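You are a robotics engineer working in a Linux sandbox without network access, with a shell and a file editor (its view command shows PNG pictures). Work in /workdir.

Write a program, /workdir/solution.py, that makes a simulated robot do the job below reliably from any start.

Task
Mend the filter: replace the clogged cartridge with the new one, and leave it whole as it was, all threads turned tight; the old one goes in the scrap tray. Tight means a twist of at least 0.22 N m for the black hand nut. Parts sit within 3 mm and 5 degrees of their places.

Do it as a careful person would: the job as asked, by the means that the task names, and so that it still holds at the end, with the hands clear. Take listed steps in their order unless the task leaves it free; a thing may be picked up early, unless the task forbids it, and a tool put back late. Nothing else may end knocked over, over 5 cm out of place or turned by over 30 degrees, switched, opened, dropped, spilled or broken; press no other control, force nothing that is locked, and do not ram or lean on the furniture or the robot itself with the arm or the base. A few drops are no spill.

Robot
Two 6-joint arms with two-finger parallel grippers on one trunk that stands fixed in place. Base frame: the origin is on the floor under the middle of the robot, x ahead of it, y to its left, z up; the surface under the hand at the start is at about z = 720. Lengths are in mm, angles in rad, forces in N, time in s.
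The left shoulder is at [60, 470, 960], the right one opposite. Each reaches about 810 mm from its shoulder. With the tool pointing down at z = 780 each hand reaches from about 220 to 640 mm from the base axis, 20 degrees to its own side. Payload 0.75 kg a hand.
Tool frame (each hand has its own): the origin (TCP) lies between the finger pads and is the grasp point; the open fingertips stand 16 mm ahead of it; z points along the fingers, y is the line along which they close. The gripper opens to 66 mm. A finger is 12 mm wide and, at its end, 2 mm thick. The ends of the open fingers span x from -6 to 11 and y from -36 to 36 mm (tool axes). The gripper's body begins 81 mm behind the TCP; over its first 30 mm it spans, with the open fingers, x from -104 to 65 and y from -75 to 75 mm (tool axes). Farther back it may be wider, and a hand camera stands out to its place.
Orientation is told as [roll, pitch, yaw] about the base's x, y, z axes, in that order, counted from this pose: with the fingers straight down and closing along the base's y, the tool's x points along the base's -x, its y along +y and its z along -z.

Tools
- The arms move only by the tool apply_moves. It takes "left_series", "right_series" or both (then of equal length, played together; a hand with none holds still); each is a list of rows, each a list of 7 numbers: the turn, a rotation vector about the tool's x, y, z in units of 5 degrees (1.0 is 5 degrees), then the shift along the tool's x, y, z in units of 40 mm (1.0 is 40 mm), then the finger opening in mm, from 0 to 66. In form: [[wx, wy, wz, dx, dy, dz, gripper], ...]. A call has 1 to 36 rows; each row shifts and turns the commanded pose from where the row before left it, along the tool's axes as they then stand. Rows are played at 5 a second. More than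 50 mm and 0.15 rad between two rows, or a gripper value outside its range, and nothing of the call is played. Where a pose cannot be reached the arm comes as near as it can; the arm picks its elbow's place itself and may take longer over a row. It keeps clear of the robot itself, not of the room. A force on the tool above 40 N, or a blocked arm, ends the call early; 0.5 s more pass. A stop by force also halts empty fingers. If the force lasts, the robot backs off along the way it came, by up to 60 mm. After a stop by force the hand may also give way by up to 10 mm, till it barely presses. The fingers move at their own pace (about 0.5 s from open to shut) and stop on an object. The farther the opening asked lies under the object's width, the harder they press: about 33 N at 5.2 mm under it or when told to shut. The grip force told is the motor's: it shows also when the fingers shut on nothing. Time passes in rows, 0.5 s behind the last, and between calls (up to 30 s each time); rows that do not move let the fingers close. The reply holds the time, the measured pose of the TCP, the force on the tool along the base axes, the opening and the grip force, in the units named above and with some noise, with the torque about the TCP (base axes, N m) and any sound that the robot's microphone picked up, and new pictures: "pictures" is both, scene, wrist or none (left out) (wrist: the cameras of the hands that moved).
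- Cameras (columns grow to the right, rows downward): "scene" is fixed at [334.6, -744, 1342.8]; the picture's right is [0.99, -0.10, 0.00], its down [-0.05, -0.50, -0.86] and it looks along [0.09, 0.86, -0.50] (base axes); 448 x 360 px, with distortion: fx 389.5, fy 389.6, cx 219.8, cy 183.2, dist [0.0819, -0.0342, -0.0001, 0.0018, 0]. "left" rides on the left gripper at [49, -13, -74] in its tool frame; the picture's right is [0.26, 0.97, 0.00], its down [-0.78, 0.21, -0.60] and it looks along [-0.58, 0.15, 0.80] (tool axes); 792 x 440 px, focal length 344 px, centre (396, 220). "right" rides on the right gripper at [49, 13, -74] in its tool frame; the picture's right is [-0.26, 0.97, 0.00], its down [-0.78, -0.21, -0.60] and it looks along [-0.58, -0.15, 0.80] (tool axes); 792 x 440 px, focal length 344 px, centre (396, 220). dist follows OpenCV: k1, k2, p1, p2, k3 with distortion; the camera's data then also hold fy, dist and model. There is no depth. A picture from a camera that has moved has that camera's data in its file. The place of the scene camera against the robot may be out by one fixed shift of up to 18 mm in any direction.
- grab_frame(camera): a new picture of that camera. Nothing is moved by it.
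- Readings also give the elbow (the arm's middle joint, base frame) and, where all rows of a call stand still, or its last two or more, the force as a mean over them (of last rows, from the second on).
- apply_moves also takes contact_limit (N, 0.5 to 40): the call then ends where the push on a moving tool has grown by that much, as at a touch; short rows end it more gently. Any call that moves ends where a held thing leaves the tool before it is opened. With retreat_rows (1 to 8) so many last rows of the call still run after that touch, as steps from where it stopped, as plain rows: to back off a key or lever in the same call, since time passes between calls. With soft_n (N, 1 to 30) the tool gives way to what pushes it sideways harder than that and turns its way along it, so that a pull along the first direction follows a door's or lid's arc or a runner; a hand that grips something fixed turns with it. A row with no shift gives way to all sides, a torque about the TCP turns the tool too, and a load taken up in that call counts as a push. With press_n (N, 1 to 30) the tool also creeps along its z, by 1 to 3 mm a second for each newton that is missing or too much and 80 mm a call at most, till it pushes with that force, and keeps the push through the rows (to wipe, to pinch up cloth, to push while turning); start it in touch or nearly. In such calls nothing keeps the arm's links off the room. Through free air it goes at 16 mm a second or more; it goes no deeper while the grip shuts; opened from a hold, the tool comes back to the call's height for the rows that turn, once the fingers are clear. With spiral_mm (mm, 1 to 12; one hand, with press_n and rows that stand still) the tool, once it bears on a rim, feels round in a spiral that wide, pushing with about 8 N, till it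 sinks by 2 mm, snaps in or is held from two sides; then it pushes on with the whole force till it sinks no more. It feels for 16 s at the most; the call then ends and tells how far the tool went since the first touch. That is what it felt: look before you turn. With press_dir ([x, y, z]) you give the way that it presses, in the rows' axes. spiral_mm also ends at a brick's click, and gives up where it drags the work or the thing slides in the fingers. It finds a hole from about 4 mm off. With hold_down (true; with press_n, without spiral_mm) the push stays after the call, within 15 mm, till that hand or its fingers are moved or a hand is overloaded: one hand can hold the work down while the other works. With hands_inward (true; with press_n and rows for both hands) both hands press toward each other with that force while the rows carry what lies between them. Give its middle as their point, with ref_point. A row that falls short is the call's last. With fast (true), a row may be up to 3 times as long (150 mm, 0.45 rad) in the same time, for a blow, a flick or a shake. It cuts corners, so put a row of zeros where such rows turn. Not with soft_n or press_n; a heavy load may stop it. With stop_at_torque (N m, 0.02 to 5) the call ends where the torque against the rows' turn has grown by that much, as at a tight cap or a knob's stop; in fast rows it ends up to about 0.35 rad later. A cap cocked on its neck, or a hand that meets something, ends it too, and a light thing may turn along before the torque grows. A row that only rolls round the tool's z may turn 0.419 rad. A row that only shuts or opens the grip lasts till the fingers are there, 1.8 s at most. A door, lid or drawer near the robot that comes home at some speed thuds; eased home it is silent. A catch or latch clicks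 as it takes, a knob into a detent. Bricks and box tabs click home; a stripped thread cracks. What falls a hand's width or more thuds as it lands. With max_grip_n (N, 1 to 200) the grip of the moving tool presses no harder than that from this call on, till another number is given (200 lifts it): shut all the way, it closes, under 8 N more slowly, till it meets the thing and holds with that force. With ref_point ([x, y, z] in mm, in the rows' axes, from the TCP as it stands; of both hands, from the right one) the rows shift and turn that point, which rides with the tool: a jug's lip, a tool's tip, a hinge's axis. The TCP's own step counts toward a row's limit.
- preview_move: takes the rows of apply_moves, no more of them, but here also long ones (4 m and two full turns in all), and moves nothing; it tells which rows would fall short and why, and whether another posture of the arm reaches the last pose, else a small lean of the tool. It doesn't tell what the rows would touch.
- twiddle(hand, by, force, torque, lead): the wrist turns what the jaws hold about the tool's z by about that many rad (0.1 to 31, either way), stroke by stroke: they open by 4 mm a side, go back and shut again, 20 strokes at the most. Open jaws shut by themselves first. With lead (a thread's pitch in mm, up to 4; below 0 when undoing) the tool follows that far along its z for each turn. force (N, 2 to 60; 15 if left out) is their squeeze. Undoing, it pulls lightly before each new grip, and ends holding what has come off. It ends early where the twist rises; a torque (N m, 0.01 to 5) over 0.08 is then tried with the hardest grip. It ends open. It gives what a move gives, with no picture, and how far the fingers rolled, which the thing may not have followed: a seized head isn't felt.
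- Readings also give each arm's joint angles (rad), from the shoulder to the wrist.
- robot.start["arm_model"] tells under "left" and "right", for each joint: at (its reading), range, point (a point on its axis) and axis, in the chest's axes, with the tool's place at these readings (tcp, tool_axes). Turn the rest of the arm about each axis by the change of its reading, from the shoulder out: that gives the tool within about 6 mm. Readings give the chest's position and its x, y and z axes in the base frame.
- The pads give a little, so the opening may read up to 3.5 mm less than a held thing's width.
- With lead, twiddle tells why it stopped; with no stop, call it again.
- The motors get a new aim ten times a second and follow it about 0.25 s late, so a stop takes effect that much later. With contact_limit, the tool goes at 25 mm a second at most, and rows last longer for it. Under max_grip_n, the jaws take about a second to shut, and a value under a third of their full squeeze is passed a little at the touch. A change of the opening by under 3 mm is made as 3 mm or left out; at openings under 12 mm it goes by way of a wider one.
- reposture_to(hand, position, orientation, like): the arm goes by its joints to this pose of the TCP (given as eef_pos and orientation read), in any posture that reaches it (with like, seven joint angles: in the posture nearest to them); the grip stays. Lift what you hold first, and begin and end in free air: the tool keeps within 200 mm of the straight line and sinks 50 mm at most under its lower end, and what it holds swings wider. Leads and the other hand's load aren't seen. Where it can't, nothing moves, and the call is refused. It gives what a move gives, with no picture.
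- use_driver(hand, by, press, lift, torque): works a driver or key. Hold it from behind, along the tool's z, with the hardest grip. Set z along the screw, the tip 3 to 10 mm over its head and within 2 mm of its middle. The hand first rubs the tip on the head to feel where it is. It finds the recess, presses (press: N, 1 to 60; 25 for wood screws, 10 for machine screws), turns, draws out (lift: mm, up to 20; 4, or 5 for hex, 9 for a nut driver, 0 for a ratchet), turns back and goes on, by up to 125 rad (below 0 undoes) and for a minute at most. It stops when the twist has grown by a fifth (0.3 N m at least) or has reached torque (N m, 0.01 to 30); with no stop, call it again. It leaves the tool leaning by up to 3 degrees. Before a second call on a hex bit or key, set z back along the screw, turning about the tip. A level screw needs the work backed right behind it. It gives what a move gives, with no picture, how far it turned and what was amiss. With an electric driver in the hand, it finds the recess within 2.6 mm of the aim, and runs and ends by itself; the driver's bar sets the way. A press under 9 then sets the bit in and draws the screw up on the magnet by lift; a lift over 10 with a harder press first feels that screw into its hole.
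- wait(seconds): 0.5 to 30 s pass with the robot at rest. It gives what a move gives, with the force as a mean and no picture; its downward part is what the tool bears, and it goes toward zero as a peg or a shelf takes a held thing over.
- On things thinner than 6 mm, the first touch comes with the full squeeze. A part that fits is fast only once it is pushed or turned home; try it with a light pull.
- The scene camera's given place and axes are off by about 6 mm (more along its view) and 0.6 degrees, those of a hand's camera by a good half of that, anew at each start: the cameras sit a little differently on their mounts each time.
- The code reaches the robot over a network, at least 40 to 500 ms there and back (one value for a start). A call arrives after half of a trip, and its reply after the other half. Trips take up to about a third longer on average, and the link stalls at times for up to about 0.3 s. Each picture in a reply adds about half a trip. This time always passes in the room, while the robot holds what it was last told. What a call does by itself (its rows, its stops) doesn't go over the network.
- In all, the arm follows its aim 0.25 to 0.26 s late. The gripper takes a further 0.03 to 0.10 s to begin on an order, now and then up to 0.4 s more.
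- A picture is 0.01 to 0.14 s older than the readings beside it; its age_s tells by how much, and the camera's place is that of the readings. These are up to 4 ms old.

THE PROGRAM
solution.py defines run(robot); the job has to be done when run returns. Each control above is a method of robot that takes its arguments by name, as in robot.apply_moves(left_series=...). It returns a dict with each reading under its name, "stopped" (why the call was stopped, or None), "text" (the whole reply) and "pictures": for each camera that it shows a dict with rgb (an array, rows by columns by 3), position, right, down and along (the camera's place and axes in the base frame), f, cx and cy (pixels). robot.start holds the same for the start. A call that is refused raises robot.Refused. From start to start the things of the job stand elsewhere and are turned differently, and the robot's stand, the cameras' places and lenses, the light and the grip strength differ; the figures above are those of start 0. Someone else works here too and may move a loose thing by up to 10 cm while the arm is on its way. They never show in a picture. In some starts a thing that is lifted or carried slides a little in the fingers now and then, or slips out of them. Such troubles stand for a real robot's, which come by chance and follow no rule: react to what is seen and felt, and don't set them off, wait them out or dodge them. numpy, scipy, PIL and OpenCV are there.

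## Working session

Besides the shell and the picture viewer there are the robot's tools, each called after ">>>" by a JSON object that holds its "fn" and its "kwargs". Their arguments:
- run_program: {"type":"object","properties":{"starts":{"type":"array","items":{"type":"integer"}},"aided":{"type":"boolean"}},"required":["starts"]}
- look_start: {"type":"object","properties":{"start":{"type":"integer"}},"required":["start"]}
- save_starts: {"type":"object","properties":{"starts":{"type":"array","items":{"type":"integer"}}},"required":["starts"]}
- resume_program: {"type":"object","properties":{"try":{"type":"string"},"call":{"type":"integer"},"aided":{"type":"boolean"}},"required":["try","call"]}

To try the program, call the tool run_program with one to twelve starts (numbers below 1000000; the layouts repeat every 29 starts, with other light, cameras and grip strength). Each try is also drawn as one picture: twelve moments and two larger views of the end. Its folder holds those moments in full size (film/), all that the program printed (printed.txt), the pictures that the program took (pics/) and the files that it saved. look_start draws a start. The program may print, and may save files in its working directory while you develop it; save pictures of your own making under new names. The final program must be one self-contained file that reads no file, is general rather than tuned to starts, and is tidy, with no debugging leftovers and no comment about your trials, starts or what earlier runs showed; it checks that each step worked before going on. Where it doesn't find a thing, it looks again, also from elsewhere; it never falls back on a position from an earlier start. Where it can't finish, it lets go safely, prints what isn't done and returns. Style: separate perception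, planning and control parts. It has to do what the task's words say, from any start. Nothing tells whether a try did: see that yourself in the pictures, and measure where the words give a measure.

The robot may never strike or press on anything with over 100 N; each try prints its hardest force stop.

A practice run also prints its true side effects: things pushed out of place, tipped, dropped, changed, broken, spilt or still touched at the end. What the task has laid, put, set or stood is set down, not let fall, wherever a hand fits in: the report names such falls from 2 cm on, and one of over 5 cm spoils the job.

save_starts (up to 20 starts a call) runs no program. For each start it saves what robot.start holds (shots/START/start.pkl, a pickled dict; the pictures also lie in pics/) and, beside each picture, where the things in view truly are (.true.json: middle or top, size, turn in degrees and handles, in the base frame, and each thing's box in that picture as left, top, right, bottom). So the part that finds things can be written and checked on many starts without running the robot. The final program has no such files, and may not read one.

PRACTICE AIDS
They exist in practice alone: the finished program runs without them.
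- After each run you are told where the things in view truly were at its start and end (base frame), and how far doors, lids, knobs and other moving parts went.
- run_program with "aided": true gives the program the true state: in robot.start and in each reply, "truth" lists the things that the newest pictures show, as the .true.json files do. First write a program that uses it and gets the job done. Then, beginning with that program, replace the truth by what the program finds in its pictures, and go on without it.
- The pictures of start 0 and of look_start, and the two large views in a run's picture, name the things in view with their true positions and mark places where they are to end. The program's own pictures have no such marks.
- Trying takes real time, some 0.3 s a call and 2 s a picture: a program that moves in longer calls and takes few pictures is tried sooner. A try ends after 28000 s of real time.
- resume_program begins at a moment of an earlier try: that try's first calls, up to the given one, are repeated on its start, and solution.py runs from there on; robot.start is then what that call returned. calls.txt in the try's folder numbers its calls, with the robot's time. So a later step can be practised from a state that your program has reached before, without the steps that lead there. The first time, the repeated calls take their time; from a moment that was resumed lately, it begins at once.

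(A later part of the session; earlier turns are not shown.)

```bash
cd /workdir; cat src/40_perception.py
```

```text
# ======================================================================================
# Perception, part 2: fitting outlines to pictures
# ======================================================================================

def sample(image, pixels):
    pixels = pixels.astype(np.float32)
    return cv2.remap(image, pixels[..., 0], pixels[..., 1], cv2.INTER_LINEAR, borderMode=cv2.BORDER_REPLICATE)


class View:
    """A picture of a hand's camera, with a likelihood map for each colour."""

    def __init__(self, picture, hand, wood):
        self.hand, self.focal = hand, picture["f"]
        self.centre = np.array([picture["cx"], picture["cy"]]) - 0.5
        self.image = cv2.GaussianBlur(picture["rgb"].astype(np.float32), (0, 0), 0.7)
        red, green, blue = np.moveaxis(np.log(self.image + 6), 2, 0)
        tints = np.dstack([blue - green, red - green, green])
        woody = (np.abs(tints[..., 0] + 0.57) < 0.17) & (np.abs(tints[..., 1] - 0.2) < 0.13) & (green > 4.2)
        self.wood = np.median(tints[woody], axis=0) if woody.mean() > 0.08 else wood
        scores = np.array([-0.5 * (((tints - np.float32(self.wood + mean)) / np.float32(sigma)) ** 2).sum(2)
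                           for mean, sigma in COLOURS.values()])
        scores = np.exp(scores - scores.max(0))
        self.maps = dict(zip(COLOURS, scores / scores.sum(0)))
        self.maps["shade"] = np.clip(1.4 * (self.wood[2] - green) + 0.2, 0, 1).astype(np.float32)
        self.aim()
        self.mask_fingers()

    def aim(self):
        self.camera = self.hand.camera.pose()

    def project(self, points):
        local = apply(inverse(self.camera), points)
        return local[..., :2] / np.maximum(local[..., 2:], 1) * self.focal + self.centre, local[..., 2]

    def mask_fingers(self):
        covered = np.zeros(self.image.shape[:2], np.uint8)
        for side in (1, -1):
            corners = finger_points(np.vstack([FINGER_TIP, FINGER_ROOT]), self.hand.gap, side)
            pixels = self.project(apply(self.hand.pose(), corners))[0]
            cv2.fillConvexPoly(covered, cv2.convexHull(np.int32(np.clip(pixels, -5000, 5000))), 1)
        self.clear = cv2.dilate(covered, np.ones((11, 11), np.uint8)) == 0

    def shows(self, pixels, past_fingers=True):
        """Which pixels lie in the picture and are not covered by the hand's own fingers."""
        size = np.array(self.clear.shape[::-1])
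        inside = ((pixels > 4) & (pixels < size - 5)).all(-1)
        column, row = np.moveaxis(np.clip(pixels, 0, size - 1).astype(int), -1, 0)
        return inside & self.clear[row, column] if past_fingers else inside

    def trace(self, corners):
        """Points along a convex chain of corners, a few pixels apart, and the normals in the picture."""
        pixels = self.project(corners)[0]
        steps = np.diff(pixels, axis=0)
        lengths = np.linalg.norm(steps, axis=1) + 1e-9
        ends = np.cumsum(lengths)
        along = np.arange(1, ends[-1], max(3.5, ends[-1] / 300))
        k = np.searchsorted(ends, along)
        share = 1 - (ends[k] - along) / lengths[k]
        normals = steps[k, ::-1] * [1, -1] / lengths[k, None]
        normals *= np.sign(((pixels[k] - pixels.mean(0)) * normals).sum(1))[:, None]
        return corners[k] + (corners[k + 1] - corners[k]) * share[:, None], normals

    def profiles(self, image, pixels, normals, offsets):
        line = pixels[:, None] + normals[:, None] * offsets[:, None]
        tangents = (normals[:, ::-1] * [-1, 1])[:, None]
        return sum(sample(image, line + tangents * aside) for aside in (-1.3, 0, 1.3)) / 3

    def edges(self, pixels, normals, colour, reach):
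        """How far along each normal the colour ends, and whether it does so within reach."""
        if reach > 3:
            offsets = np.arange(-reach - 2.0, reach + 2.1)
            values = self.profiles(self.maps[colour], pixels, normals, offsets)
            slopes, offsets = values[:, :-4] - values[:, 4:], offsets[2:-2]
            found = slopes.max(1) > 0.3
        else:
            offsets = np.arange(-reach - 2.0, reach + 2.1, 0.5)
            values = self.profiles(self.image, pixels, normals, offsets)
            contrast = values[:, offsets < -1.5].mean(1) - values[:, offsets > 1.5].mean(1)
            values = (values * contrast[:, None]).sum(2)
            slopes, offsets = values[:, :-2] - values[:, 2:], offsets[1:-1]
            sides = self.profiles(self.maps[colour], pixels, normals, np.array([-5.0, -3, 3, 5]))
            found = (sides[:, :2].max(1) - sides[:, 2:].min(1) > 0.35) & (np.linalg.norm(contrast, axis=1) > 12)
        weighted = slopes * np.exp(-0.5 * (offsets / reach) ** 2)
        best = np.clip(weighted.argmax(1), 1, len(offsets) - 2)
        before, peak, after = (slopes[np.arange(len(best)), best + k] for k in (-1, 0, 1))
        fraction = np.clip((before - after) / (2 * np.minimum(before - 2 * peak + after, -1e-6)), -1, 1)
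        distances = offsets[best] + fraction * (offsets[1] - offsets[0])
        return distances, found & (np.abs(distances) < reach)


class Fit:
    """Moves the estimate so that the outlines of some things lie on the edges in a view."""

    REACHES = (20, 14, 10, 7, 5, 4, 3, 2, 2)

    def __init__(self, view, things, others):
        self.view, self.things, self.others = view, things, others
        self.count, self.support, self.surprise = 0, 0.0, 0.0

    def arcs(self):
        """The visible stretches of outline: (thing, colour, points, pixels, normals)."""
        view, result = self.view, []
        view.aim()
        solids = [(other, inverse(other.pose()), other.parts) for other in self.others if other is not view.hand]
        for thing in self.things:
            for points, normals, part in thing.outline(view):
                pixels = view.project(points)[0]
                seen = view.shows(pixels, past_fingers=thing is not view.hand)
                for other, frame, solid in solids if thing is not view.hand else []:
                    eye, local = apply(frame, view.camera[:3, 3]), apply(frame, points)
                    for piece in solid:
                        if piece is not part and seen.any():
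                            seen[seen] = ~piece.hides(eye, local[seen], -0.7 if other in self.things else 1.5)
                if seen.sum() > 2:
                    result.append((thing, part.colour, points[seen], pixels[seen], normals[seen]))
        return result

    def gradients(self, points, normals):
        """How each point's distance along its normal changes with a small motion of the thing."""
        local = apply(inverse(self.view.camera), points)
        slope = np.c_[normals, -(normals * local[:, :2]).sum(1) / local[:, 2]] * self.view.focal / local[:, 2:]
        slope = slope @ self.view.camera[:3, :3].T
        return np.c_[slope, np.cross(points, slope)]

    def jacobian(self, thing):
        return thing.jacobian() - self.view.hand.camera.jacobian()

    def uncertainty(self, arcs):
        """Three standard deviations of the outline's place, in pixels."""
        worst = 0.0
        for thing, _, points, _, normals in arcs:
            rows = self.gradients(points[::3], normals[::3]) @ self.jacobian(thing)
            worst = max(worst, ((rows @ thing.belief.covariance) * rows).sum(1).max())
        return 3 * np.sqrt(worst)

    def best_shift(self, arcs, reach):
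        steps = np.arange(-reach, reach + 1.0, 2)
        shifts = np.dstack(np.meshgrid(steps, steps)).reshape(-1, 1, 2)
        score = 0
        for _, colour, _, pixels, normals in arcs:
            image = self.view.maps[colour]
            contrast = sample(image, pixels - 3 * normals + shifts) - sample(image, pixels + 3 * normals + shifts)
            score = score + contrast.sum(1) / np.sqrt(len(pixels))
        return shifts[np.argmax(score * (1 - 0.2 * (shifts ** 2).sum((1, 2)) / reach ** 2)), 0]

    def measure(self, stage):
        reach, shift = stage
        size = 6 * len(self.things)
        information, pull, hits = np.zeros((size, size)), np.zeros(size), []
        for thing, colour, points, pixels, normals in self.arcs():
            if shift is None:
                distances, found = self.view.edges(pixels, normals, colour, reach)
                scale = max(0.6, reach / 4)
                weights = found / (1 + (distances / (2 * scale if reach > 3 else scale)) ** 2) / (2 * scale) ** 2
                hits.append(found & (np.abs(distances) < 1.2))
            else:
                distances, weights = normals @ shift, np.full(len(points), 0.01)
            rows = self.gradients(points, normals)
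            common = rows.T @ weights / (weights.sum() + 1 / 0.35 ** 2)  # blur widens a whole outline alike
            own = slice(6 * self.things.index(thing), 6 * self.things.index(thing) + 6)
            information[own, own] += rows.T @ (rows * weights[:, None]) - np.outer(common, rows.T @ weights)
            pull[own] += rows.T @ (weights * distances) - common * (weights @ distances)
        self.count = sum(map(len, hits))
        self.support = sum(map(np.sum, hits)) / max(self.count, 1)
        return np.vstack([self.jacobian(thing) for thing in self.things]), information, pull

    def run(self, least_support=0.5, reach=None):
        """True if the things show where they are believed to be; None if too little of them can show."""
        belief, hand = self.view.hand.belief, self.view.hand
        saved = belief.save()
        hand.camera.reset(hand.mount, pose(), spread(0.15, 0.0012))
        arcs = self.arcs()
        if sum(len(arc[2]) for arc in arcs) < 20:
            return None
        reach = reach or np.clip(self.uncertainty(arcs), 4, 50)
        stages = [(r, None) for r in self.REACHES if r <= reach]
        if reach > 8:
            stages = [(reach, self.best_shift(arcs, reach))] + stages
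        self.surprise = belief.update(self.measure, stages)
        if self.count >= 20 and self.support >= least_support and self.surprise < 6:
            return True
        belief.restore(saved)
        self.view.aim()
        return False


def stances(thing):
    """The turns in which a thing may stand on the table."""
    count, span = {"base": (24, 2 * np.pi), "tray": (10, np.pi), "nut": (3, np.pi / 3)}.get(thing.name, (1, 0))
    return [pose(UP * TABLE, UP * span * k / count) for k in range(count)]


def colour_patches(group):
    """Points, in the first thing's frame, at which a colour should show: in the parts, and round the foot."""
    root, patches = group[0], []
    for thing in group:
        for part in thing.parts:
            if part.colour:
                middle, picked = part.points.mean(0), part.points[np.arange(16) * 37 % len(part.points)]
                inner = middle + (picked - middle) * np.tile([[0.6], [0.85]], (8, 1))
                patches.append((apply(inverse(root.pose()) @ thing.pose(), inner), part.colour))
    foot = np.vstack([part.points for part in root.parts if part.colour])
    apron = (foot[(foot @ SIDES[:16].T).argmax(0)] + 12 * SIDES[:16]) * [1, 1, 0]
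    return patches + [(apron, "wood")]


def candidates(view, group, near, radius, count=4):
    """The poses on the table at which the picture best has the colours of a thing and what it carries."""
    steps = np.arange(-radius, radius + 1, 7.0)
    grid = np.stack(np.meshgrid(near[0] + steps, near[1] + steps, [0.0]), -1).reshape(-1, 3)
    grid = grid[(grid[:, 0] > 200) & view.shows(view.project(grid + UP * (TABLE + 20))[0])]
    patches, turns = colour_patches(group), stances(group[0])
    scores = np.zeros((len(turns), len(grid)))
    for score, turn in zip(scores, turns):
        alive = np.arange(len(grid))
        for points, colour in patches:
            if len(alive):
                pixels = view.project(grid[alive, None] + apply(turn, points))[0]
                seen = view.shows(pixels)
                match = (sample(view.maps[colour], pixels) * seen).sum(1) / np.maximum(seen.sum(1), 1)
                score[alive] += seen.mean(1) * np.log((0.1 + match) / 0.4)
                alive = alive[score[alive] > -1.0]
    result = []
    while len(result) < count and scores.size and scores.max() > 0.6:
        turn, place = np.unravel_index(scores.argmax(), scores.shape)
        result.append(pose(grid[place]) @ turns[turn])
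        scores[:, np.linalg.norm(grid - grid[place], axis=1) < 25] = 0
    return result


class Scene:
    """What is known of the things and the hands, kept up to date from pictures."""

    ON_TABLE = np.array([1.0, 1.0, 0.0, 0.0, 0.0, 1.0])

    def __init__(self):
        self.belief = Belief()
        self.hands = {side: Hand(self.belief, side) for side in HANDS}
        self.things = {name: Thing(self.belief, name) for name in SHAPES}
        self.wood = {side: np.array([-0.54, 0.2, 4.95]) for side in HANDS}
        self.cells = np.stack(np.meshgrid(np.arange(180, 760, 10.0), np.arange(-560, 480, 10.0), [TABLE]), -1)[:, :, 0]
        self.bare = np.zeros(self.cells.shape[:2], bool)
        base = self.things["base"]
        for name, height in SEATS.items():
            if name != "new cartridge":
                self.things[name].reset(base, pose(UP * height), spread((0.5, 0.5, 0.2), (0.002, 0.002, 0.05)))

    def solids(self):
        return [thing for thing in self.things.values() if thing.known] + list(self.hands.values())

    def group(self, thing):
        """A thing together with what it carries."""
        return [thing] + [other for other in self.things.values() if other.parent is thing]

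    def view(self, side, picture):
        hand = self.hands[side]
        axes = Rotation.from_matrix(np.array([picture["right"], picture["down"], picture["along"]]).T)
        hand.read(pose(picture["position"], axes.as_matrix()) @ inverse(CAMERA_MOUNT[side]))
        hand.camera.reset(hand.mount, pose(), spread(0, 0))
        view = View(picture, hand, self.wood[side])
        self.wood[side] = view.wood
        return view

    def fit(self, view, things, **options):
        return Fit(view, things, self.solids()).run(**options)

    def fit_fingers(self, view):
        found = self.fit(view, [view.hand])
        view.mask_fingers()
        return found

    def search(self, view, thing, near=(500, -50), radius=520):
        """Looks for a thing that stands somewhere on the table."""
        group, saved = self.group(thing), self.belief.save()
        known, best = thing.known, (0.0, saved)
        for member in group:
            member.known = True
        for guess in candidates(view, group, near, radius):
            thing.reset(None, guess, self.ON_TABLE * spread(40, 0.3))
            fit = Fit(view, group, self.solids())
            if fit.run(least_support=0.6, reach=20) and fit.support * np.sqrt(fit.count) > best[0]:
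                best = (fit.support * np.sqrt(fit.count), self.belief.save())
            self.belief.restore(saved)
            view.aim()
        self.belief.restore(best[1])
        view.aim()
        for member in group:
            member.known = known or best[0] > 0
        return bool(best[0] > 0)

    def observe(self, view):
        """Checks every known thing against a view, and seeks nearby for those that have been moved."""
        results = {}
        for thing in self.things.values():
            if thing.known and not isinstance(thing.parent, Thing):
                fit = Fit(view, self.group(thing), self.solids())
                found = fit.run(least_support=0.4)
                if found is False and thing.parent is None and fit.support < 0.3:
                    found = self.search(view, thing, thing.position(), 130)
                results.update({member.name: found for member in self.group(thing)})
        if any(results.values()):
            pixels = view.project(self.cells)[0]
            self.bare |= view.shows(pixels) & (sample(view.maps["wood"], pixels) > 0.7)
        return results
```

```bash
cd /workdir; cat src/50_control.py src/60_planning.py src/70_job.py
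```

```text
# ======================================================================================
# Control: soft joints with friction, driven to true poses
# ======================================================================================

def line(start, end, step=25.0, turn=0.12):
    """Poses along a straight way, without its start."""
    change = difference(start, end)
    count = int(max(np.linalg.norm(change[:3]) / step, np.linalg.norm(change[3:]) / turn)) + 1
    return [blend(start, end, (k + 1) / count) for k in range(count)]


class Arm:
    """Sends one arm its rows. The command leads the wanted angles by the joints' sag and friction."""

    def __init__(self, rig, side):
        self.rig, self.side, self.hand = rig, side, rig.scene.hands[side]
        self.friction = np.array([2.5, 11.5, 5.0, 2.8, 4.0, 2.2]) / 1000
        self.bias = np.zeros(6)
        self.opening = 66.0
        self.command, self.command_known = None, False

    def value(self, name):
        return self.rig.reply[f"{self.side}_{name}"]

    def tool_reading(self):
        turn = Rotation.from_euler("xyz", self.value("orientation")).as_matrix() @ FINGERS_DOWN
        return pose(self.value("eef_pos"), turn)

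    def sag(self, joints):
        tool, screws = forward(joints)
        levers = -(screws[2] + np.cross(screws[3:].T, apply(tool, UP * -110))[:, 2])
        return levers * [0, 38e-6, 0, 0, 60e-6, 0] + [0, 0, 0.009, 0, 0, 0] + self.bias

    def commanded(self, joints):
        return pose(SHOULDER[self.side]) @ forward(joints)[0]

    def synchronise(self):
        """Rows count from the commanded pose, which is not told: in free air, set it to a known one."""
        joints = self.hand.linkage.reading
        command = self.commanded(joints - self.sag(joints))
        orientation = Rotation.from_matrix(command[:3, :3] @ FINGERS_DOWN).as_euler("xyz")
        self.rig.call("reposture_to", hand=self.side, position=command[:3, 3].tolist(),
                      orientation=orientation.tolist(), like=list(self.value("joint angles")))
        self.command, self.command_known = command, True

    def play(self, commands, **options):
        """Plays commanded poses as rows. Returns why the robot stopped early, or None."""
        steps = [step for start, end in zip([self.command] + commands, commands) for step in line(start, end, 48, 0.148)]
        for first in range(0, len(steps), 36):
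            chunk = steps[first:first + 36]
            changes = [difference(start, end) for start, end in zip([self.command] + chunk, chunk)]
            rows = [np.r_[change[3:] / np.radians(5), change[:3] / 40, self.opening].round(6).tolist()
                    for change in changes]
            stopped = self.rig.call("apply_moves", **{self.side + "_series": rows}, **options)["stopped"]
            if stopped:
                self.command, self.command_known = self.tool_reading(), False
                if "force" in stopped or "blocked" in stopped:
                    raise Trouble(f"the {self.side} arm has met something: {stopped}")
                return stopped
            self.command = chunk[-1]
        return None

    def follow(self, path, free=True, **options):
        """Moves the true tool through the poses, one in each row, and leaves the joints unstrained."""
        if not reachable(self.hand, *path, slack=0.08):
            raise Trouble(f"a pose is out of the {self.side} arm's reach")
        joints, strain, commands = self.hand.linkage.reading, np.zeros(6), []
        for tool in path:
            wanted = self.hand.reading_for(tool)
            strain = np.clip(strain + (wanted - joints) / 0.0008, -1, 1)
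            joints, way = wanted, np.trunc(strain)
            commands.append(self.commanded(joints - self.sag(joints) + way * self.friction))
        rest = self.commanded(joints - self.sag(joints))
        stopped = self.play(commands + commands[-1:] * 2 + [rest], **options)
        if free and not stopped:
            missed = np.clip(self.hand.linkage.reading - joints, -0.008, 0.008) * np.abs(way)
            self.bias += 0.15 * missed
            self.friction = np.maximum(self.friction - 0.05 * missed * way, 0.001)
        return stopped

    def move(self, tool, step=25.0, **options):
        return self.follow(line(self.hand.pose(), tool, step), **options)

    def error(self, tool, point=(0, 0, 0)):
        """How far a point of the tool is from where it would be at the given pose."""
        return apply(self.hand.pose(), point) - apply(tool, point)

    def settle(self, tool, sideways=0.8, upright=1.5, point=(0, 0, 0), tries=8):
        """Repeats a move until a point of the tool is within tolerance. Returns whether it is."""
        for attempt in range(tries + 1):
            error = self.error(tool, point)
            if np.hypot(*error[:2]) < sideways and abs(error[2]) < upright \
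                    and np.linalg.norm(difference(self.hand.pose(), tool)[3:]) < 0.015:
                return True
            if attempt == tries or self.move(tool):
                return False

    def relax(self):
        """Takes the push off whatever the tool touches."""
        joints = self.hand.linkage.reading
        return self.play([self.commanded(joints - self.sag(joints))])

    def fingers(self, opening, force=200):
        self.opening = float(opening)
        self.play([self.command] * 2, max_grip_n=force)
        return self.hand.gap


class Rig:
    """The robot: passes calls on and feeds their readings and pictures to the scene."""

    def __init__(self, robot):
        self.robot, self.scene, self.reply = robot, Scene(), robot.start
        self.arms = {side: Arm(self, side) for side in HANDS}
        self.take(robot.start)

    def take(self, reply):
        self.reply = reply
        for arm in self.arms.values():
            arm.hand.read(arm.tool_reading())
            arm.hand.gap = float(arm.value("finger_gap"))

    def call(self, name, **arguments):
        self.take(getattr(self.robot, name)(**arguments))
        return self.reply

    def view(self, arm):
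        return self.scene.view(arm.side, self.robot.grab_frame(camera=arm.side)["pictures"][arm.side])


# ======================================================================================
# Planning: reach, clearance, viewpoints, grasps, free places and ways
# ======================================================================================

JOINT_RANGE = np.array([[-2.9, -1.0, ELBOW_STRAIGHT + 0.28, -2.9, 0.3, -2.93], [2.9, 1.1, 2.7, 2.9, 2.09, 2.93]])
REST = {"left": tool_pose((270, 320, 1060), -0.62, 0.2), "right": tool_pose((270, -320, 1060), 0.62, 0.2)}


def reachable(hand, *tools, slack=0.0):
    return all((JOINT_RANGE[0] - slack < joints).all() and (joints < JOINT_RANGE[1] + slack).all()
               for joints in map(hand.reading_for, tools))


def heading_to(hand, point):
    return bearing(SHOULDER[hand.name], point)


def range_to(hand, point):
    return np.hypot(*(point[:2] - SHOULDER[hand.name][:2]))


def backed(tool, distance):
    return tool @ pose(UP * -distance)


def looking_at(hand, point, distance, tilt, swing=0.0):
    """A tool pose that shows a point in the open part of the picture, between the fingertips."""
    sight = CAMERA_MOUNT[hand.name][:3, :3] @ [0, -0.15, 1]
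    tool = tool_pose((0, 0, 0), heading_to(hand, point) + swing, tilt)
    return pose(point - apply(tool, CAMERA_MOUNT[hand.name][:3, 3] + sight * distance)) @ tool


class Planner:
    def __init__(self, scene):
        self.scene = scene

    def clearance(self, hand, tools, ignore=(), gap=None):
        """The least distance of the hand and its load, at any of the poses, from all other things."""
        held = [thing for thing in self.scene.things.values() if thing.parent is hand]
        own = [(pose(), part) for part in hand_parts(gap or hand.gap)]
        own += [(thing.local, part) for thing in held for part in thing.parts]
        own_points = np.vstack([apply(frame, part.skin) for frame, part in own])
        swept = np.vstack([apply(tool, own_points) for tool in tools])
        least = np.inf
        for other in self.scene.solids():
            if other is not hand and other not in held and other not in ignore:
                frame, parts = other.pose(), other.parts
                local = apply(inverse(frame), swept)
                points = apply(frame, np.vstack([part.skin for part in parts]))
                points = np.vstack([apply(inverse(tool), points) for tool in tools])
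                distances = [part.distances(local).max(1).min() for part in parts]
                distances += [part.distances(apply(inverse(place), points)).max(1).min() for place, part in own]
                least = min(least, min(distances) - (25 if isinstance(other, Hand) else 0))
        return least

    def route(self, hand, goal, margin=25.0):
        """Poses from here to the goal: straight if that is clear, else over the top. None if there is no way."""
        start = hand.pose()
        margin = min(margin, self.clearance(hand, [start, goal]) - 1)
        if margin < 2 or not reachable(hand, goal):
            return None
        top = max(start[2, 3], goal[2, 3])
        for height in [None, *np.arange(top, 1140, 35)]:
            corners = [start, goal]
            if height:
                corners[1:1] = [self.within_reach(hand, raised(end, height - end[2, 3])) for end in corners]
            path = [tool for a, b in zip(corners, corners[1:]) for tool in line(a, b)]
            if reachable(hand, *path, slack=0.05) and self.clearance(hand, path) >= margin:
                return path
        return None

    @staticmethod
    def within_reach(hand, tool):
        """The pose, drawn towards the shoulder as far as is needed."""
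        inward = pose(rot(UP * heading_to(hand, tool[:3, 3])) @ [-12, 0, 0])
        for _ in range(20):
            if reachable(hand, tool):
                break
            tool = inward @ tool
        return tool

    def way_to_view(self, hand, point, distance, tilt, swing=0.0, margin=30.0):
        """A route to the viewpoint nearest to the wished one that can be had."""
        for farther in (0, 30, 60, 100, 150):
            for more in (0, 0.12, -0.12, 0.25, -0.25, 0.4):
                tool = looking_at(hand, point, distance + farther, tilt + more, swing)
                if reachable(hand, tool) and tool[2, 3] > 860 and self.clearance(hand, [tool]) > margin:
                    path = self.route(hand, tool)
                    if path:
                        return path
        return None


# ======================================================================================
# The job
# ======================================================================================

SURVEY_POINTS = [(430, -40), (560, -200), (560, 170), (380, -240), (380, 170), (520, -400), (650, -30)]


class Job:
    def __init__(self, robot):
        self.rig = Rig(robot)
        self.scene, self.arms = self.rig.scene, self.rig.arms
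        self.planner = Planner(self.scene)
        self.base, self.housing, self.nut, self.old, self.new, self.tray = self.scene.things.values()

    # ---- moving about and looking ----

    def other(self, arm):
        return self.arms["left" if arm.side == "right" else "right"]

    def nearest(self, point):
        return sorted(self.arms.values(), key=lambda arm: range_to(arm.hand, point))

    def go(self, arm, path):
        if path is None:
            raise Trouble(f"the {arm.side} hand has no free way")
        if not arm.command_known:
            arm.synchronise()
        return arm.follow(path)

    def travel(self, arm, goal):
        return self.go(arm, self.planner.route(arm.hand, goal))

    def rest(self, arm):
        if np.linalg.norm(arm.error(REST[arm.side])) > 30:
            self.travel(arm, REST[arm.side])

    def look(self, arm, seek=()):
        """Takes a picture; tells for each thing whether it showed where it is now believed to be."""
        view = self.rig.view(arm)
        if arm.hand.gap > 62 and not any(thing.parent is arm.hand for thing in self.scene.things.values()):
            self.scene.fit_fingers(view)
        results = self.scene.observe(view)
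        for thing in seek:
            if not thing.known:
                results[thing.name] = self.scene.search(view, thing)
        return results

    def look_at(self, arm, point, distance, tilt, swing=0.0, seek=()):
        path = self.planner.way_to_view(arm.hand, np.array(point, float), distance, tilt, swing)
        if path is None:
            return {}
        self.go(arm, path)
        return self.look(arm, seek)

    def find(self, *things):
        """Looks over the table, with either hand and from several sides, until all the things are known."""
        for swing in (0.0, 0.5, -0.5):
            for x, y in SURVEY_POINTS:
                if all(thing.known for thing in things):
                    return
                point = np.array([x, y, TABLE + 40])
                arm = self.nearest(point)[0]
                self.rest(self.other(arm))
                self.look_at(arm, point, 450, 0.05, swing, things)
        missing = [thing.name for thing in things if not thing.known]
        if missing:
            raise Trouble("cannot find the " + " and the ".join(missing))

    def survey(self):
        """Finds the things, then shows each arm the filter from several sides to learn that arm's errors."""
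        wanted = (self.base, self.tray, self.new)
        for arm in self.arms.values():
            arm.synchronise()
            self.look(arm, wanted)
        for arm in self.arms.values():
            arm.move(REST[arm.side])
        self.find(*wanted)
        for arm in self.arms.values():
            self.rest(self.other(arm))
            for distance, tilt, swing in ((380, 0.35, 0), (300, 0.0, 0.6), (300, 0.0, -0.6), (290, -0.15, 0)):
                self.look_at(arm, self.base.position() + UP * 80, distance, tilt, swing)
        for arm in self.arms.values():
            self.rest(arm)
```

```bash
cd /workdir; cat dev/mk.sh dev/devlog.py dev/devfit.py dev/x1.py dev/core.py dev/z.py dev/t1.py
```

```text
#!/bin/bash
cd /workdir; cat src/*.py dev/devlog.py dev/devfit.py "$@" > solution.py; python3 -c "import solution" && date


# ---- development wrapper (not part of the final program) ----
import pickle, time, traceback
class Logged:
    def __init__(s, robot):
        s.r = robot; s.start = robot.start; s.Refused = robot.Refused; s.log = []; s.rec('start', {}, robot.start)
    def rec(s, name, kw, r):
        d = {k: v for k, v in r.items() if k != 'pictures'}
        d['pictures'] = {c: {**{k: v for k, v in p.items() if k != 'rgb'}, 'png': cv2.imencode('.png', p['rgb'][..., ::-1])[1]} for c, p in (r.get('pictures') or {}).items()}
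        s.log.append((name, kw, d))
    def note(s, **kw): s.log[-1][2].setdefault('notes', []).append(kw)
    def __getattr__(s, name):
        def f(**kw):
            r = getattr(s.r, name)(**kw); s.rec(name, kw, r); return r
        return f
    def save(s): pickle.dump(s.log, open('log.pkl', 'wb'))
np.set_printoptions(precision=1, suppress=True, linewidth=200)
_run0=Fit.run; FITS=[]
def _run(s,*a,**k):
    r=_run0(s,*a,**k)
    if r is not None: FITS.append('%s %s %d %.2f %.1f'%(s.things[0].name[:4],'ok' if r else 'NO',s.count,s.support,s.surprise))
    return r
Fit.run=_run
_look0=Job.look
def _look(s,arm,seek=()):
    FITS.clear(); r=_look0(s,arm,seek); rb=s.rig.robot; S=s.scene
    print('#%d'%(len(rb.log)-1),arm.side[0],' | '.join(FITS[:9]))
    rb.note(state=dict(cov=S.belief.covariance.astype(np.float32),frames=[(S.belief.frames.index(f.parent) if f.parent else None,f.local) for f in S.belief.frames],known=[t.known for t in S.things.values()],
        readings=[h.linkage.reading for h in S.hands.values()],gaps=[h.gap for h in S.hands.values()]))
    return r
Job.look=_look
def show(S,names):
    for n in names:
        t=S.things[n]; print('   ',n,t.position(),'yaw %.1f'%np.degrees(np.arctan2(t.pose()[1,0],t.pose()[0,0])))
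def truth(rig,names):
    d=rig.robot.log[-1][2]
    print('      T',*['%s %s y%s t%s |'%(t['name'][-8:],t.get('centre'),t['yaw'],t.get('tilt')) for t in d.get('truth',[]) if any(n in t['name'] for n in names)])
def state(arm,tag=''):
    print('#%d'%(len(arm.rig.robot.log)-1),tag,'t',arm.rig.reply['clock'],arm.hand.position(),'F',arm.value('ft_force'),'Tz',arm.value('wrist_torque')[2],'gap',arm.hand.gap,'q5 %.3f'%arm.hand.linkage.reading[5],(arm.rig.reply['stopped'] or '')[:90])
def explore(J):
    rig=J.rig; S=J.scene; J.survey(); show(S,['base','tray','new cartridge']); base=J.base; nut=J.nut
    a,o=J.nearest(base.position())
    def G(h,roll=0): p=base.position()+UP*(166+h); return tool_pose(p,heading_to(a.hand,p),0,roll)
    J.travel(a,G(60)); J.look(a); J.look_at(o,base.position()+UP*130,350,.42); a.move(G(30)); a.settle(G(30)); J.look(a)
    def roll(h,r0,r1): a.follow([G(h,r) for r in np.linspace(r0,r1,int(abs(r1-r0)/.13)+2)[1:]])
    for r0,r in ((0,-2),(-2,2)): roll(30,r0,r); J.look(a)
    a.move(G(30,2.6)); a.settle(G(20,2.6)); a.move(G(10,2.6)); print(a.settle(G(0,2.6),.5)); state(a); J.look(a); J.look(o); truth(rig,['nut','base'])
    for r in np.arange(0,1.1,.21):
        a.settle(G(0,2.6-r),.7); a.fingers(0,15); state(a,'roll %.2f'%r); a.fingers(50)
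    base.loosen(spread((1,1,0),(0,0,.03))); J.look(a); truth(rig,['nut','base'])
    h=0
    for k in range(10):
        a.settle(G(h,2.6),.6); a.fingers(0); state(a,'shut'); T=a.hand.pose()
        if a.hand.gap<28 or a.hand.gap>40: raise Trouble('gap')
        if k==0:
            for r in np.arange(1,14)*.03: a.follow([T@pose(turn=-UP*r)],free=False); state(a,'   r %.2f'%r)
        a.follow([raised(T@pose(turn=-UP*r),r*.2) for r in np.linspace(.4 if k==0 else .13,5.2,39)],free=False); state(a,'turned')
        base.loosen(spread((1,1,0),(0,0,.03))); nut.loosen(spread((0,0,1),(0,0,.5))); J.look(o); truth(rig,['nut','base'])
        T=a.hand.pose(); a.follow([raised(T,3)],free=False); state(a,'pull'); rig.view(o); truth(rig,['nut','base'])
        a.follow([T],free=False); a.relax(); a.fingers(50); h+=1.0
        roll(h,-2.6,2.6)
        if not J.look(a)['base']: print('base not confirmed')
        show(S,['base','nut'])
def run(robot):
    robot=Logged(robot)
    try: explore(Job(robot))
    except Exception: traceback.print_exc()
    finally: robot.save()
import glob,pickle,sys,json,time
for _f in sorted(glob.glob('/workdir/src/*.py')): exec(compile(open(_f).read(),_f,'exec'))
np.set_printoptions(precision=1, suppress=True, linewidth=200)
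def load(run):
    L=pickle.load(open(glob.glob(f'/workdir/runs/{run}*/log.pkl')[0],'rb'))
    return L
def rgb(p): return dict(p,rgb=cv2.imdecode(p['png'],1)[...,::-1].copy()) if 'png' in p else p
def reading(d,h): return pose(d[h+'_eef_pos'],Rotation.from_euler('xyz',d[h+'_orientation']).as_matrix()@FINGERS_DOWN)
def draw(S,view,things=None,s=1,gain=1.2,label=''):
    im=cv2.resize(np.clip(view.image[...,::-1]*gain,0,255).astype(np.uint8),None,fx=s,fy=s,interpolation=cv2.INTER_CUBIC)
    m=cv2.resize(view.clear.astype(np.uint8),None,fx=s,fy=s)==0; im[m]=im[m]*0.7+np.array([40,0,40])
    things=things or [t for t in S.things.values() if t.known]+[view.hand]
    for t,c,P,px,n in Fit(view,things,S.solids()).arcs():
        d,ok=view.edges(px,n,c,2); ok&=np.abs(d)<1.2
        for p,o in zip(px,ok): cv2.circle(im,tuple(np.int32(((p+.5)*s-.5)*16)),14,(0,255,0) if o else (0,0,255),-1,16,4)
    im=im[::-1,::-1].copy(); cv2.putText(im,label,(3,14),0,.5,(0,255,255),1); return im
def sheet(ims,cols=2,f='/workdir/dev/m.png',sc=1):
    ims=[cv2.resize(i,None,fx=sc,fy=sc,interpolation=cv2.INTER_AREA) for i in ims]
    H=max(i.shape[0] for i in ims);W=max(i.shape[1] for i in ims)
    ims=[np.pad(i,((0,H-i.shape[0]),(0,W-i.shape[1]),(0,0))) for i in ims]
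    while len(ims)%cols: ims.append(ims[0]*0)
    cv2.imwrite(f,np.vstack([np.hstack(ims[i:i+cols]) for i in range(0,len(ims),cols)]))
def yaw(T): return np.degrees(np.arctan2(T[1,0],T[0,0]))
def at(L,i):
    """Scene and view at log entry i (a look)."""
    d=L[i][2]; st=[n['state'] for n in L[i][2].get('notes',[]) if 'state' in n]
    j=i
    while not st: j-=1; st=[n['state'] for n in L[j][2].get('notes',[]) if 'state' in n]
    st=st[-1]; S=Scene(); F=S.belief.frames; S.belief.covariance=st['cov'].astype(float)
    for f,(p,l) in zip(F,st['frames']): f.parent=None if p is None else F[p]; f.local=l
    for t,k in zip(S.things.values(),st['known']): t.known=k
    for h,r,g in zip(S.hands.values(),st['readings'],st['gaps']): h.linkage.reading=r; h.gap=g
    (c,p),=d['pictures'].items()
    if j!=i: return S,S.view(c,rgb(p))
    return S,View(rgb(p),S.hands[c],S.wood[c])
def zoom(S,v,X,half,size=400,over=True,gain=1.6):
    c,z=v.project(np.array(X,float)); w=int(half*v.focal/z); s=size/2/w
    M=np.array([[s,0,size/2-c[0]*s],[0,s,size/2-c[1]*s]]); im=cv2.warpAffine(np.clip(v.image[...,::-1]*gain,0,255).astype(np.uint8),M,(size,size),flags=cv2.INTER_CUBIC)
    if over:
        for t,col,P,px,n in Fit(v,[t for t in S.things.values() if t.known],S.solids()).arcs():
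            d,ok=v.edges(px,n,col,2); ok&=np.abs(d)<1.2
            for p,o in zip(px,ok): cv2.circle(im,tuple(np.int32((M@np.r_[p,1])*16)),18,(0,255,0) if o else (0,0,255),-1,16,4)
    return im[::-1,::-1].copy()
exec(open('/workdir/dev/core.py').read())
L=load(sys.argv[1]); ims=[]
for a in sys.argv[2:]:
    i,name,dz,half,*o=a.split(','); S,v=at(L,int(i)); t=[t for n,t in S.things.items() if n.startswith(name)][0]
    ims.append(zoom(S,v,apply(t.pose(),UP*float(dz)),float(half),over=not o)); cv2.putText(ims[-1],i,(3,14),0,.5,(0,255,255),1)
sheet(ims,min(4,len(ims)))
exec(open('/workdir/dev/core.py').read())
L=load(sys.argv[1]); S=Scene(); ims=[]; n=0
for i,(nm,kw,d) in enumerate(L):
    if 'left_eef_pos' in d:
        for h in HANDS: S.hands[h].read(reading(d,h)); S.hands[h].gap=d[h+'_finger_gap']
    for c,p in d['pictures'].items():
        if c=='scene': continue
        t0=time.process_time(); v=S.view(c,rgb(p)); o=[]
        f=Fit(v,[v.hand],S.solids()); r=f.run(); v.mask_fingers(); o.append('fing %s %.2f'%(r,f.support))
        for name in ('base','tray','new cartridge'):
            t=S.things[name]
            if not t.known: r=S.search(v,t); o.append('search %s %s'%(name,r))
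            else:
                f=Fit(v,S.group(t),S.solids()); r=f.run(); o.append('%s %s %d %.2f %.1f'%(name[:4],r,f.count,f.support,f.surprise))
        print(i,c[0],' | '.join(o),'%.1fs'%(time.process_time()-t0))
        ims.append(draw(S,v,label=str(i)))
for name in ('base','tray','new cartridge'): t=S.things[name]; print(name,t.position(),round(yaw(t.pose()),1))
for h in HANDS: print(h,S.hands[h].linkage.local*1000,difference(CAMERA_MOUNT[h],S.hands[h].mount.local)*[1,1,1,1e3,1e3,1e3])
sheet([ims[int(k)] for k in sys.argv[2:]])
```

View /workdir/runs/014_start25/film.png

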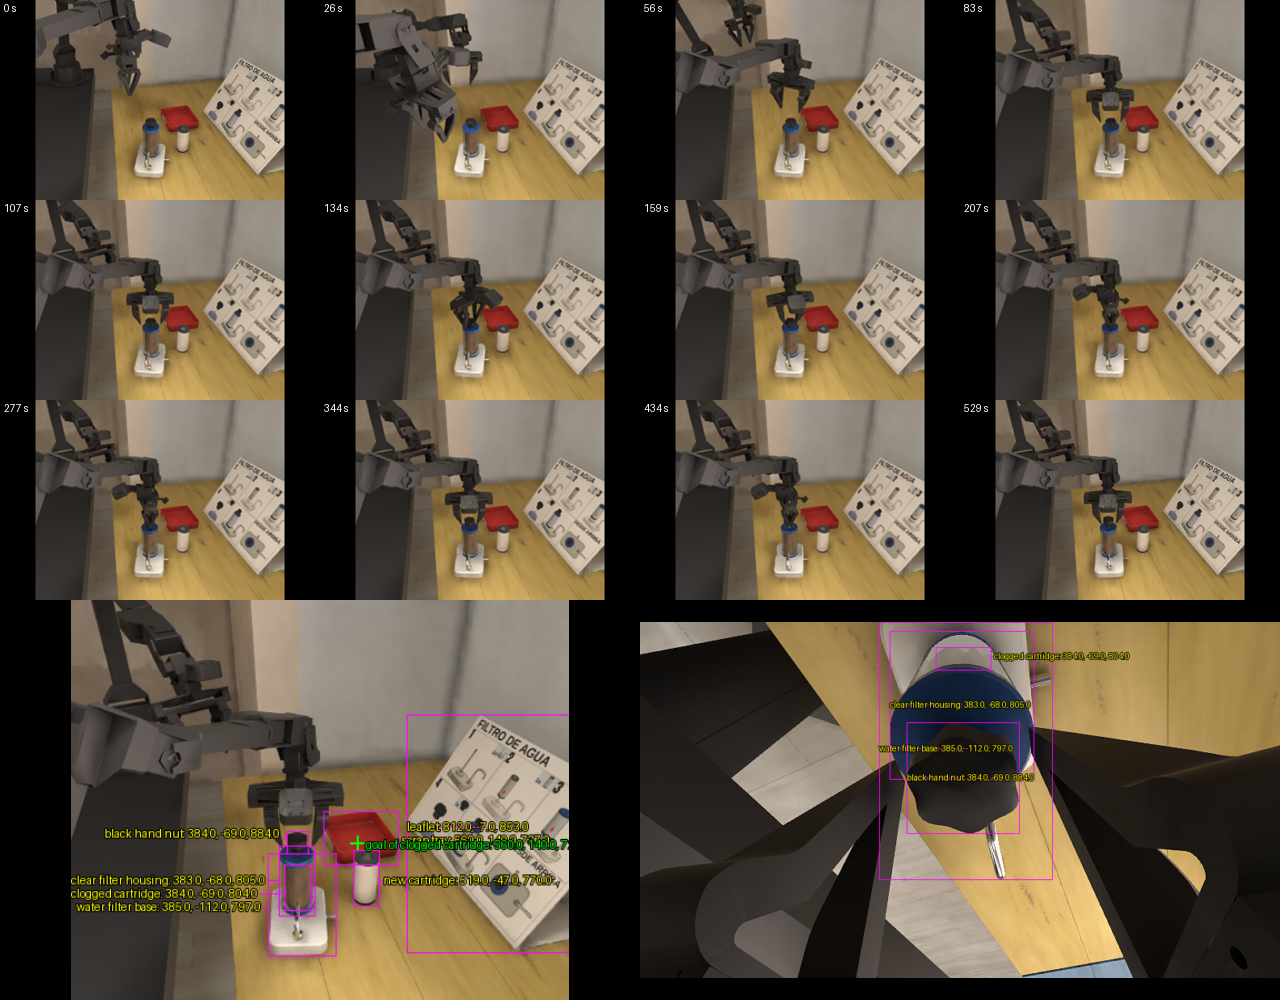

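```bash
cd /workdir; ls runs/014_start25 runs/014_start25/film; head -c 7000 runs/014_start25/printed.txt; cat shots/25/pics/*scene.true.json | head -c 2500
```

```text
runs/014_start25:
calls.txt
film
film.png
log.pkl
pics
printed.txt
solution.py

runs/014_start25/film:
00_0s.png
01_26s.png
02_56s.png
03_83s.png
04_107s.png
05_134s.png
06_159s.png
07_207s.png
08_277s.png
09_344s.png
10_434s.png
11_529s.png
#2 l left ok 176 0.98 2.2 | base NO 174 0.57 1.4 | base NO 127 0.13 1.2 | base NO 96 0.18 0.9 | tray ok 113 0.67 2.4 | tray NO 117 0.13 0.5 | tray ok 117 0.80 1.0 | tray NO 107 0.13 0.8 | new  NO 64 0.33 0.5
#4 r righ ok 178 0.61 1.5 | tray ok 24 0.42 1.3 | base NO 206 0.51 3.0 | base ok 205 0.76 3.2 | base NO 152 0.21 0.9 | base NO 153 0.07 1.6 | new  NO 60 0.07 0.2 | new  ok 35 0.89 0.3 | new  NO 66 0.08 0.2
#8 l left ok 176 0.88 0.4 | base NO 169 0.34 4.9 | new  ok 31 0.48 4.0 | tray ok 161 0.77 2.2
#10 l left ok 176 0.84 0.3 | base ok 242 0.73 1.9 | new  ok 57 0.84 1.2 | tray ok 62 0.68 1.5
#12 l left ok 176 0.93 0.2 | base ok 230 0.81 1.7 | new  ok 74 0.65 1.4 | tray ok 75 0.91 1.5
#14 l left ok 176 0.87 0.2 | base ok 245 0.65 0.8 | new  ok 40 0.80 0.5 | tray ok 149 0.62 0.4
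#17 r righ ok 178 0.91 0.6 | base ok 167 0.90 1.6 | new  ok 61 0.72 1.4 | tray ok 59 0.85 1.2
#19 r righ ok 178 0.65 0.2 | base ok 248 0.88 1.3 | new  ok 35 0.46 1.6 | tray ok 83 0.84 1.3
#21 r righ ok 178 0.81 0.4 | base ok 231 0.79 1.7 | new  ok 54 0.87 0.5 | tray ok 59 1.00 0.5
#23 r righ ok 178 0.95 0.2 | base ok 243 0.81 0.6 | new  ok 75 0.88 0.7 | tray ok 113 0.87 0.8
    base [395.6 -74.8 720. ] yaw -107.2
    tray [565.2 134.3 720. ] yaw 92.7
    new cartridge [521.7 -52.7 720. ] yaw 4.6
#26 r righ ok 178 0.98 0.3 | base ok 275 0.79 1.7 | new  ok 87 0.78 0.7 | tray ok 126 0.83 0.8
#28 l left ok 176 0.94 0.2 | base ok 186 0.62 0.9 | new  ok 63 0.73 1.0 | tray ok 156 0.79 0.7
#30 r righ ok 178 0.94 0.2 | base ok 305 0.76 1.3 | new  ok 74 0.76 0.5 | tray ok 133 0.83 0.7
#32 r righ ok 178 0.89 0.3 | base ok 301 0.77 2.4 | tray NO 55 0.36 1.4
#34 r righ ok 178 0.97 0.3 | base ok 325 0.79 1.6 | new  ok 124 0.41 0.7
True
#44  t 94.2 [394.5 -74.4 885.4] F [0.9, 2.5, 0.0] Tz 0.02 gap 65.9 q5 2.602 
#45 r righ ok 178 1.00 0.4 | base ok 334 0.68 1.1
#46 l left ok 176 0.94 0.2 | base ok 164 0.63 1.0 | new  ok 62 0.73 0.8 | tray ok 156 0.78 0.5
      T ter base [388.0, -113.0, 797.0] y-107.0 t0 | hand nut [392.0, -69.0, 877.0] y-107.0 t0 |
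#54 roll 0.00 t 109.4 [395.  -74.9 886.1] F [1.4, 3.3, 0.6] Tz 0.01 gap 35.7 q5 2.592 
#57 roll 0.21 t 114.3 [395.  -75.3 886.5] F [-1.0, -1.7, -0.4] Tz 0.05 gap 35.5 q5 2.386 
#60 roll 0.42 t 119.2 [394.2 -74.2 885.3] F [-4.8, -6.0, 0.2] Tz -0.01 gap 35.9 q5 2.180 
#63 roll 0.63 t 125.1 [394.8 -73.9 885.7] F [-3.5, -3.8, -0.8] Tz -0.03 gap 35.3 q5 1.966 
#67 roll 0.84 t 132.0 [394.7 -74.  886.6] F [3.9, 4.6, 0.9] Tz -0.03 gap 35.9 q5 1.758 
#70 roll 1.05 t 137.4 [395.2 -74.6 885.7] F [-5.7, -7.2, -0.5] Tz -0.01 gap 35.7 q5 1.552 
#72 r base ok 346 0.74 0.9
      T ter base [388.0, -113.0, 797.0] y-107.0 t0 | hand nut [391.0, -69.0, 877.0] y-107.0 t0 |
#76 shut t 147.8 [394.5 -73.7 886.2] F [-9.5, -10.1, -0.7] Tz -0.03 gap 35.5 q5 2.603 
#77    r 0.03 t 149.3 [394.3 -73.6 886.2] F [0.7, 2.2, 0.4] Tz -0.18 gap 35.5 q5 2.595 
#78    r 0.06 t 150.9 [394.4 -73.7 886.2] F [-5.6, -5.5, 0.3] Tz -0.29 gap 35.5 q5 2.573 
#79    r 0.09 t 152.5 [394.4 -73.6 886.1] F [10.9, 13.0, 4.6] Tz -0.16 gap 35.5 q5 2.534 
#80    r 0.12 t 154.3 [394.3 -73.8 886.2] F [-4.8, -6.3, 0.0] Tz -0.18 gap 35.5 q5 2.492 
#81    r 0.15 t 155.9 [394.1 -73.9 886.2] F [-2.9, -3.8, -0.4] Tz -0.11 gap 35.5 q5 2.464 
#82    r 0.18 t 157.7 [394.1 -74.1 886.3] F [2.0, 1.6, 3.9] Tz -0.09 gap 35.5 q5 2.426 
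#83    r 0.21 t 159.2 [394.  -74.  886.2] F [8.9, 9.4, 5.1] Tz -0.14 gap 35.5 q5 2.405 
#84    r 0.24 t 160.8 [394.  -74.1 886.3] F [1.4, 1.9, 0.5] Tz -0.04 gap 35.5 q5 2.365 
#85    r 0.27 t 162.4 [394.  -74.1 886.3] F [3.0, 4.1, 1.6] Tz -0.07 gap 35.5 q5 2.337 
#86    r 0.30 t 163.9 [394.  -74.  886.2] F [6.5, 7.1, 2.1] Tz -0.08 gap 35.5 q5 2.311 
#87    r 0.33 t 165.5 [394.1 -74.  886.2] F [9.6, 11.3, 5.6] Tz -0.01 gap 35.5 q5 2.276 
#88    r 0.36 t 167.1 [394.  -73.9 886.2] F [8.6, 10.1, 5.1] Tz -0.02 gap 35.5 q5 2.246 
#89    r 0.39 t 168.7 [394.  -73.9 886.3] F [2.5, 2.9, 2.5] Tz -0.04 gap 35.5 q5 2.215 
#91 turned t 178.7 [394.2 -74.1 887.2] F [2.5, 3.6, 1.7] Tz -0.07 gap 35.5 q5 -2.592 
#92 l left ok 176 0.94 0.2 | base ok 156 0.63 1.3 | new  ok 63 0.75 1.0 | tray ok 156 0.78 0.5
      T ter base [388.0, -113.0, 797.0] y-105.0 t0 | hand nut [390.0, -69.0, 878.0] y-169.0 t0 |
#93 pull t 181.1 [394.2 -74.1 887.2] F [6.2, 8.6, 0.3] Tz -0.01 gap 35.5 q5 -2.593 
      T ter base [388.0, -113.0, 797.0] y-105.0 t0 | hand nut [390.0, -69.0, 878.0] y-169.0 t0 |
#100 r base ok 303 0.58 1.9
    base [393.4 -74.4 720. ] yaw -105.2
    nut [393.5 -74.3 863.6] yaw -109.4
#101 shut t 199.1 [393.7 -74.6 886.2] F [-6.9, -6.9, 0.3] Tz -0.01 gap 35.3 q5 2.602 
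#103 turned t 209.2 [391.9 -74.1 887.3] F [-4.9, -4.7, -0.1] Tz -0.04 gap 35.3 q5 -2.591 
#104 l left ok 176 0.94 0.2 | base ok 154 0.64 1.2 | new  ok 63 0.75 0.8 | tray ok 156 0.78 0.5
      T ter base [387.0, -113.0, 797.0] y-104.0 t0 | hand nut [389.0, -69.0, 879.0] y128.0 t0 |
#105 pull t 211.5 [392.  -74.  887.2] F [10.7, 13.0, 2.6] Tz 0.0 gap 35.3 q5 -2.593 
      T ter base [387.0, -113.0, 797.0] y-104.0 t0 | hand nut [389.0, -69.0, 879.0] y128.0 t0 |
#112 r base ok 303 0.52 1.5
    base [392.3 -74.3 720. ] yaw -104.3
    nut [392.4 -74.1 864.2] yaw -112.4
#117 shut t 236.1 [392.6 -74.9 887. ] F [1.9, 2.6, -0.5] Tz 0.01 gap 34.9 q5 2.600 
#119 turned t 246.2 [389.7 -73.4 887.8] F [6.9, 10.2, 4.8] Tz -0.05 gap 34.9 q5 -2.590 
#120 l left ok 176 0.94 0.2 | base ok 154 0.58 1.5 | new  ok 63 0.76 0.7 | tray ok 156 0.77 0.5
      T ter base [386.0, -112.0, 797.0] y-103.0 t0 | hand nut [387.0, -69.0, 880.0] y65.0 t0 |
#121 pull t 248.6 [389.3 -73.4 887.8] F [10.4, 12.5, 4.1] Tz 0.03 gap 34.9 q5 -2.589 
      T ter base [386.0, -113.0, 797.0] y-103.0 t0 | hand nut [387.0, -69.0, 880.0] y65.0 t0 |
#128 r base ok 302 0.54 2.2
    base [390.7 -73.6 720. ] yaw -103.1
    nut [390.8 -73.4 865.1] yaw -115.8
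#131 shut t 268.8 [391.1 -73.7 888.8] F [-0.3, -0.8, 0.4] Tz 0.03 gap 34.9 q5 2.607 
#133 turned t 278.8 [391.1 -74.1 890.2] F [9.6, 11.0, 6.2] Tz -0.06 gap 34.9 q5 -2.581 
#134 l left ok 176 0.94 0.2 | base ok 156 0.59 1.1 | new  ok 63 0.79 0.6 | tray ok 155 0.77 0.3
      T ter base [386.0, -114.0, 797.0] y-104.0 t0 | hand nut [388.0, -70.0, 881.0] y2.0 t0 |
#135 pull t 281.0 [391.1 -74.1 890.3] F [-5.3, -5.1, -5.2] Tz 0.03 gap 34.9 q5 -2.578 
      T ter base [386.0, -114.0, 797.0] y-104.0 t0 | hand nut [388.0, -70.0, 881.0] y2.0 t0 |
#142 r base ok 303 0.55 1.4
    base [391.2 -74.5 720. ] yaw -103.8
    nut [391.3 -74.2 866.2] yaw -118.2
#150 shut t 309.4 [391.8 -74.2 889.2] F [3.6, 5.8, -0.2] Tz 0.01 gap 35.1 q5 2.599 
#152 turned t 319.3 [391.2 -74.1 890.2] F [10.1, 11.0, 6.2] Tz -0.08 gap 35.1 q5 -2.591 
#153 l left ok 176 0.94 0.1 | base ok 156 0.61 0.6 | new  ok 64 0.80 0.5 | tray ok 155 0.77 0.5
      T ter base [386.0, -114.0, 797.0] y-104.0 t0 | hand nut [387.0, -70.0, 882.0] y-60.0 t0 |
#154 pull t 321.7 [391.2 -74.  890.3] F [-0.7, -2.1, -4.0] Tz 0.04 gap 35.1 q5 -2.587 
      T ter base [386.0, -114.0, 797.0] y-104.0 t0 | hand nut [387.0, -70.0{"time_s": 0.0, "things": [{"name": "water filter base", "centre": [388.0, -113.0, 797.0], "size": [195.0, 118.0, 154.0], "yaw": -107.0, "tilt": 0, "foot_top_z": [720.0, 874.0], "box": [177, 257, 241, 320]}, {"name": "new cartridge", "centre": [519.0, -47.0, 770.0], "size": [44.0, 44.0, 100.0], "yaw": -173.0, "tilt": 0, "foot_top_z": [720.0, 820.0], "box": [254, 225, 277, 275]}, {"name": "clear filter housing", "centre": [392.0, -69.0, 805.0], "size": [60.0, 60.0, 118.0], "yaw": -107.0, "tilt": 0, "foot_top_z": [746.0, 864.0], "box": [192, 221, 223, 284]}, {"name": "black hand nut", "centre": [392.0, -69.0, 877.0],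 "size": [37.0, 37.0, 26.0], "yaw": -107.0, "tilt": 0, "foot_top_z": [864.0, 890.0], "box": [197, 212, 217, 231]}, {"name": "clogged cartridge", "centre": [392.0, -69.0, 804.0], "size": [44.0, 44.0, 100.0], "yaw": -107.0, "tilt": 0, "foot_top_z": [754.0, 854.0], "box": [196, 238, 219, 278]}, {"name": "filter scrap", "top": [560.0, 140.0, 724.0], "size": [144.0, 134.0], "yaw": -87.0}, {"name": "scrap tray", "centre": [560.0, 140.0, 737.0], "size": [150.0, 140.0, 35.0], "yaw": -87.0, "tilt": 0, "foot_top_z": [720.0, 755.0], "box": [225, 190, 294, 238]}]}
```

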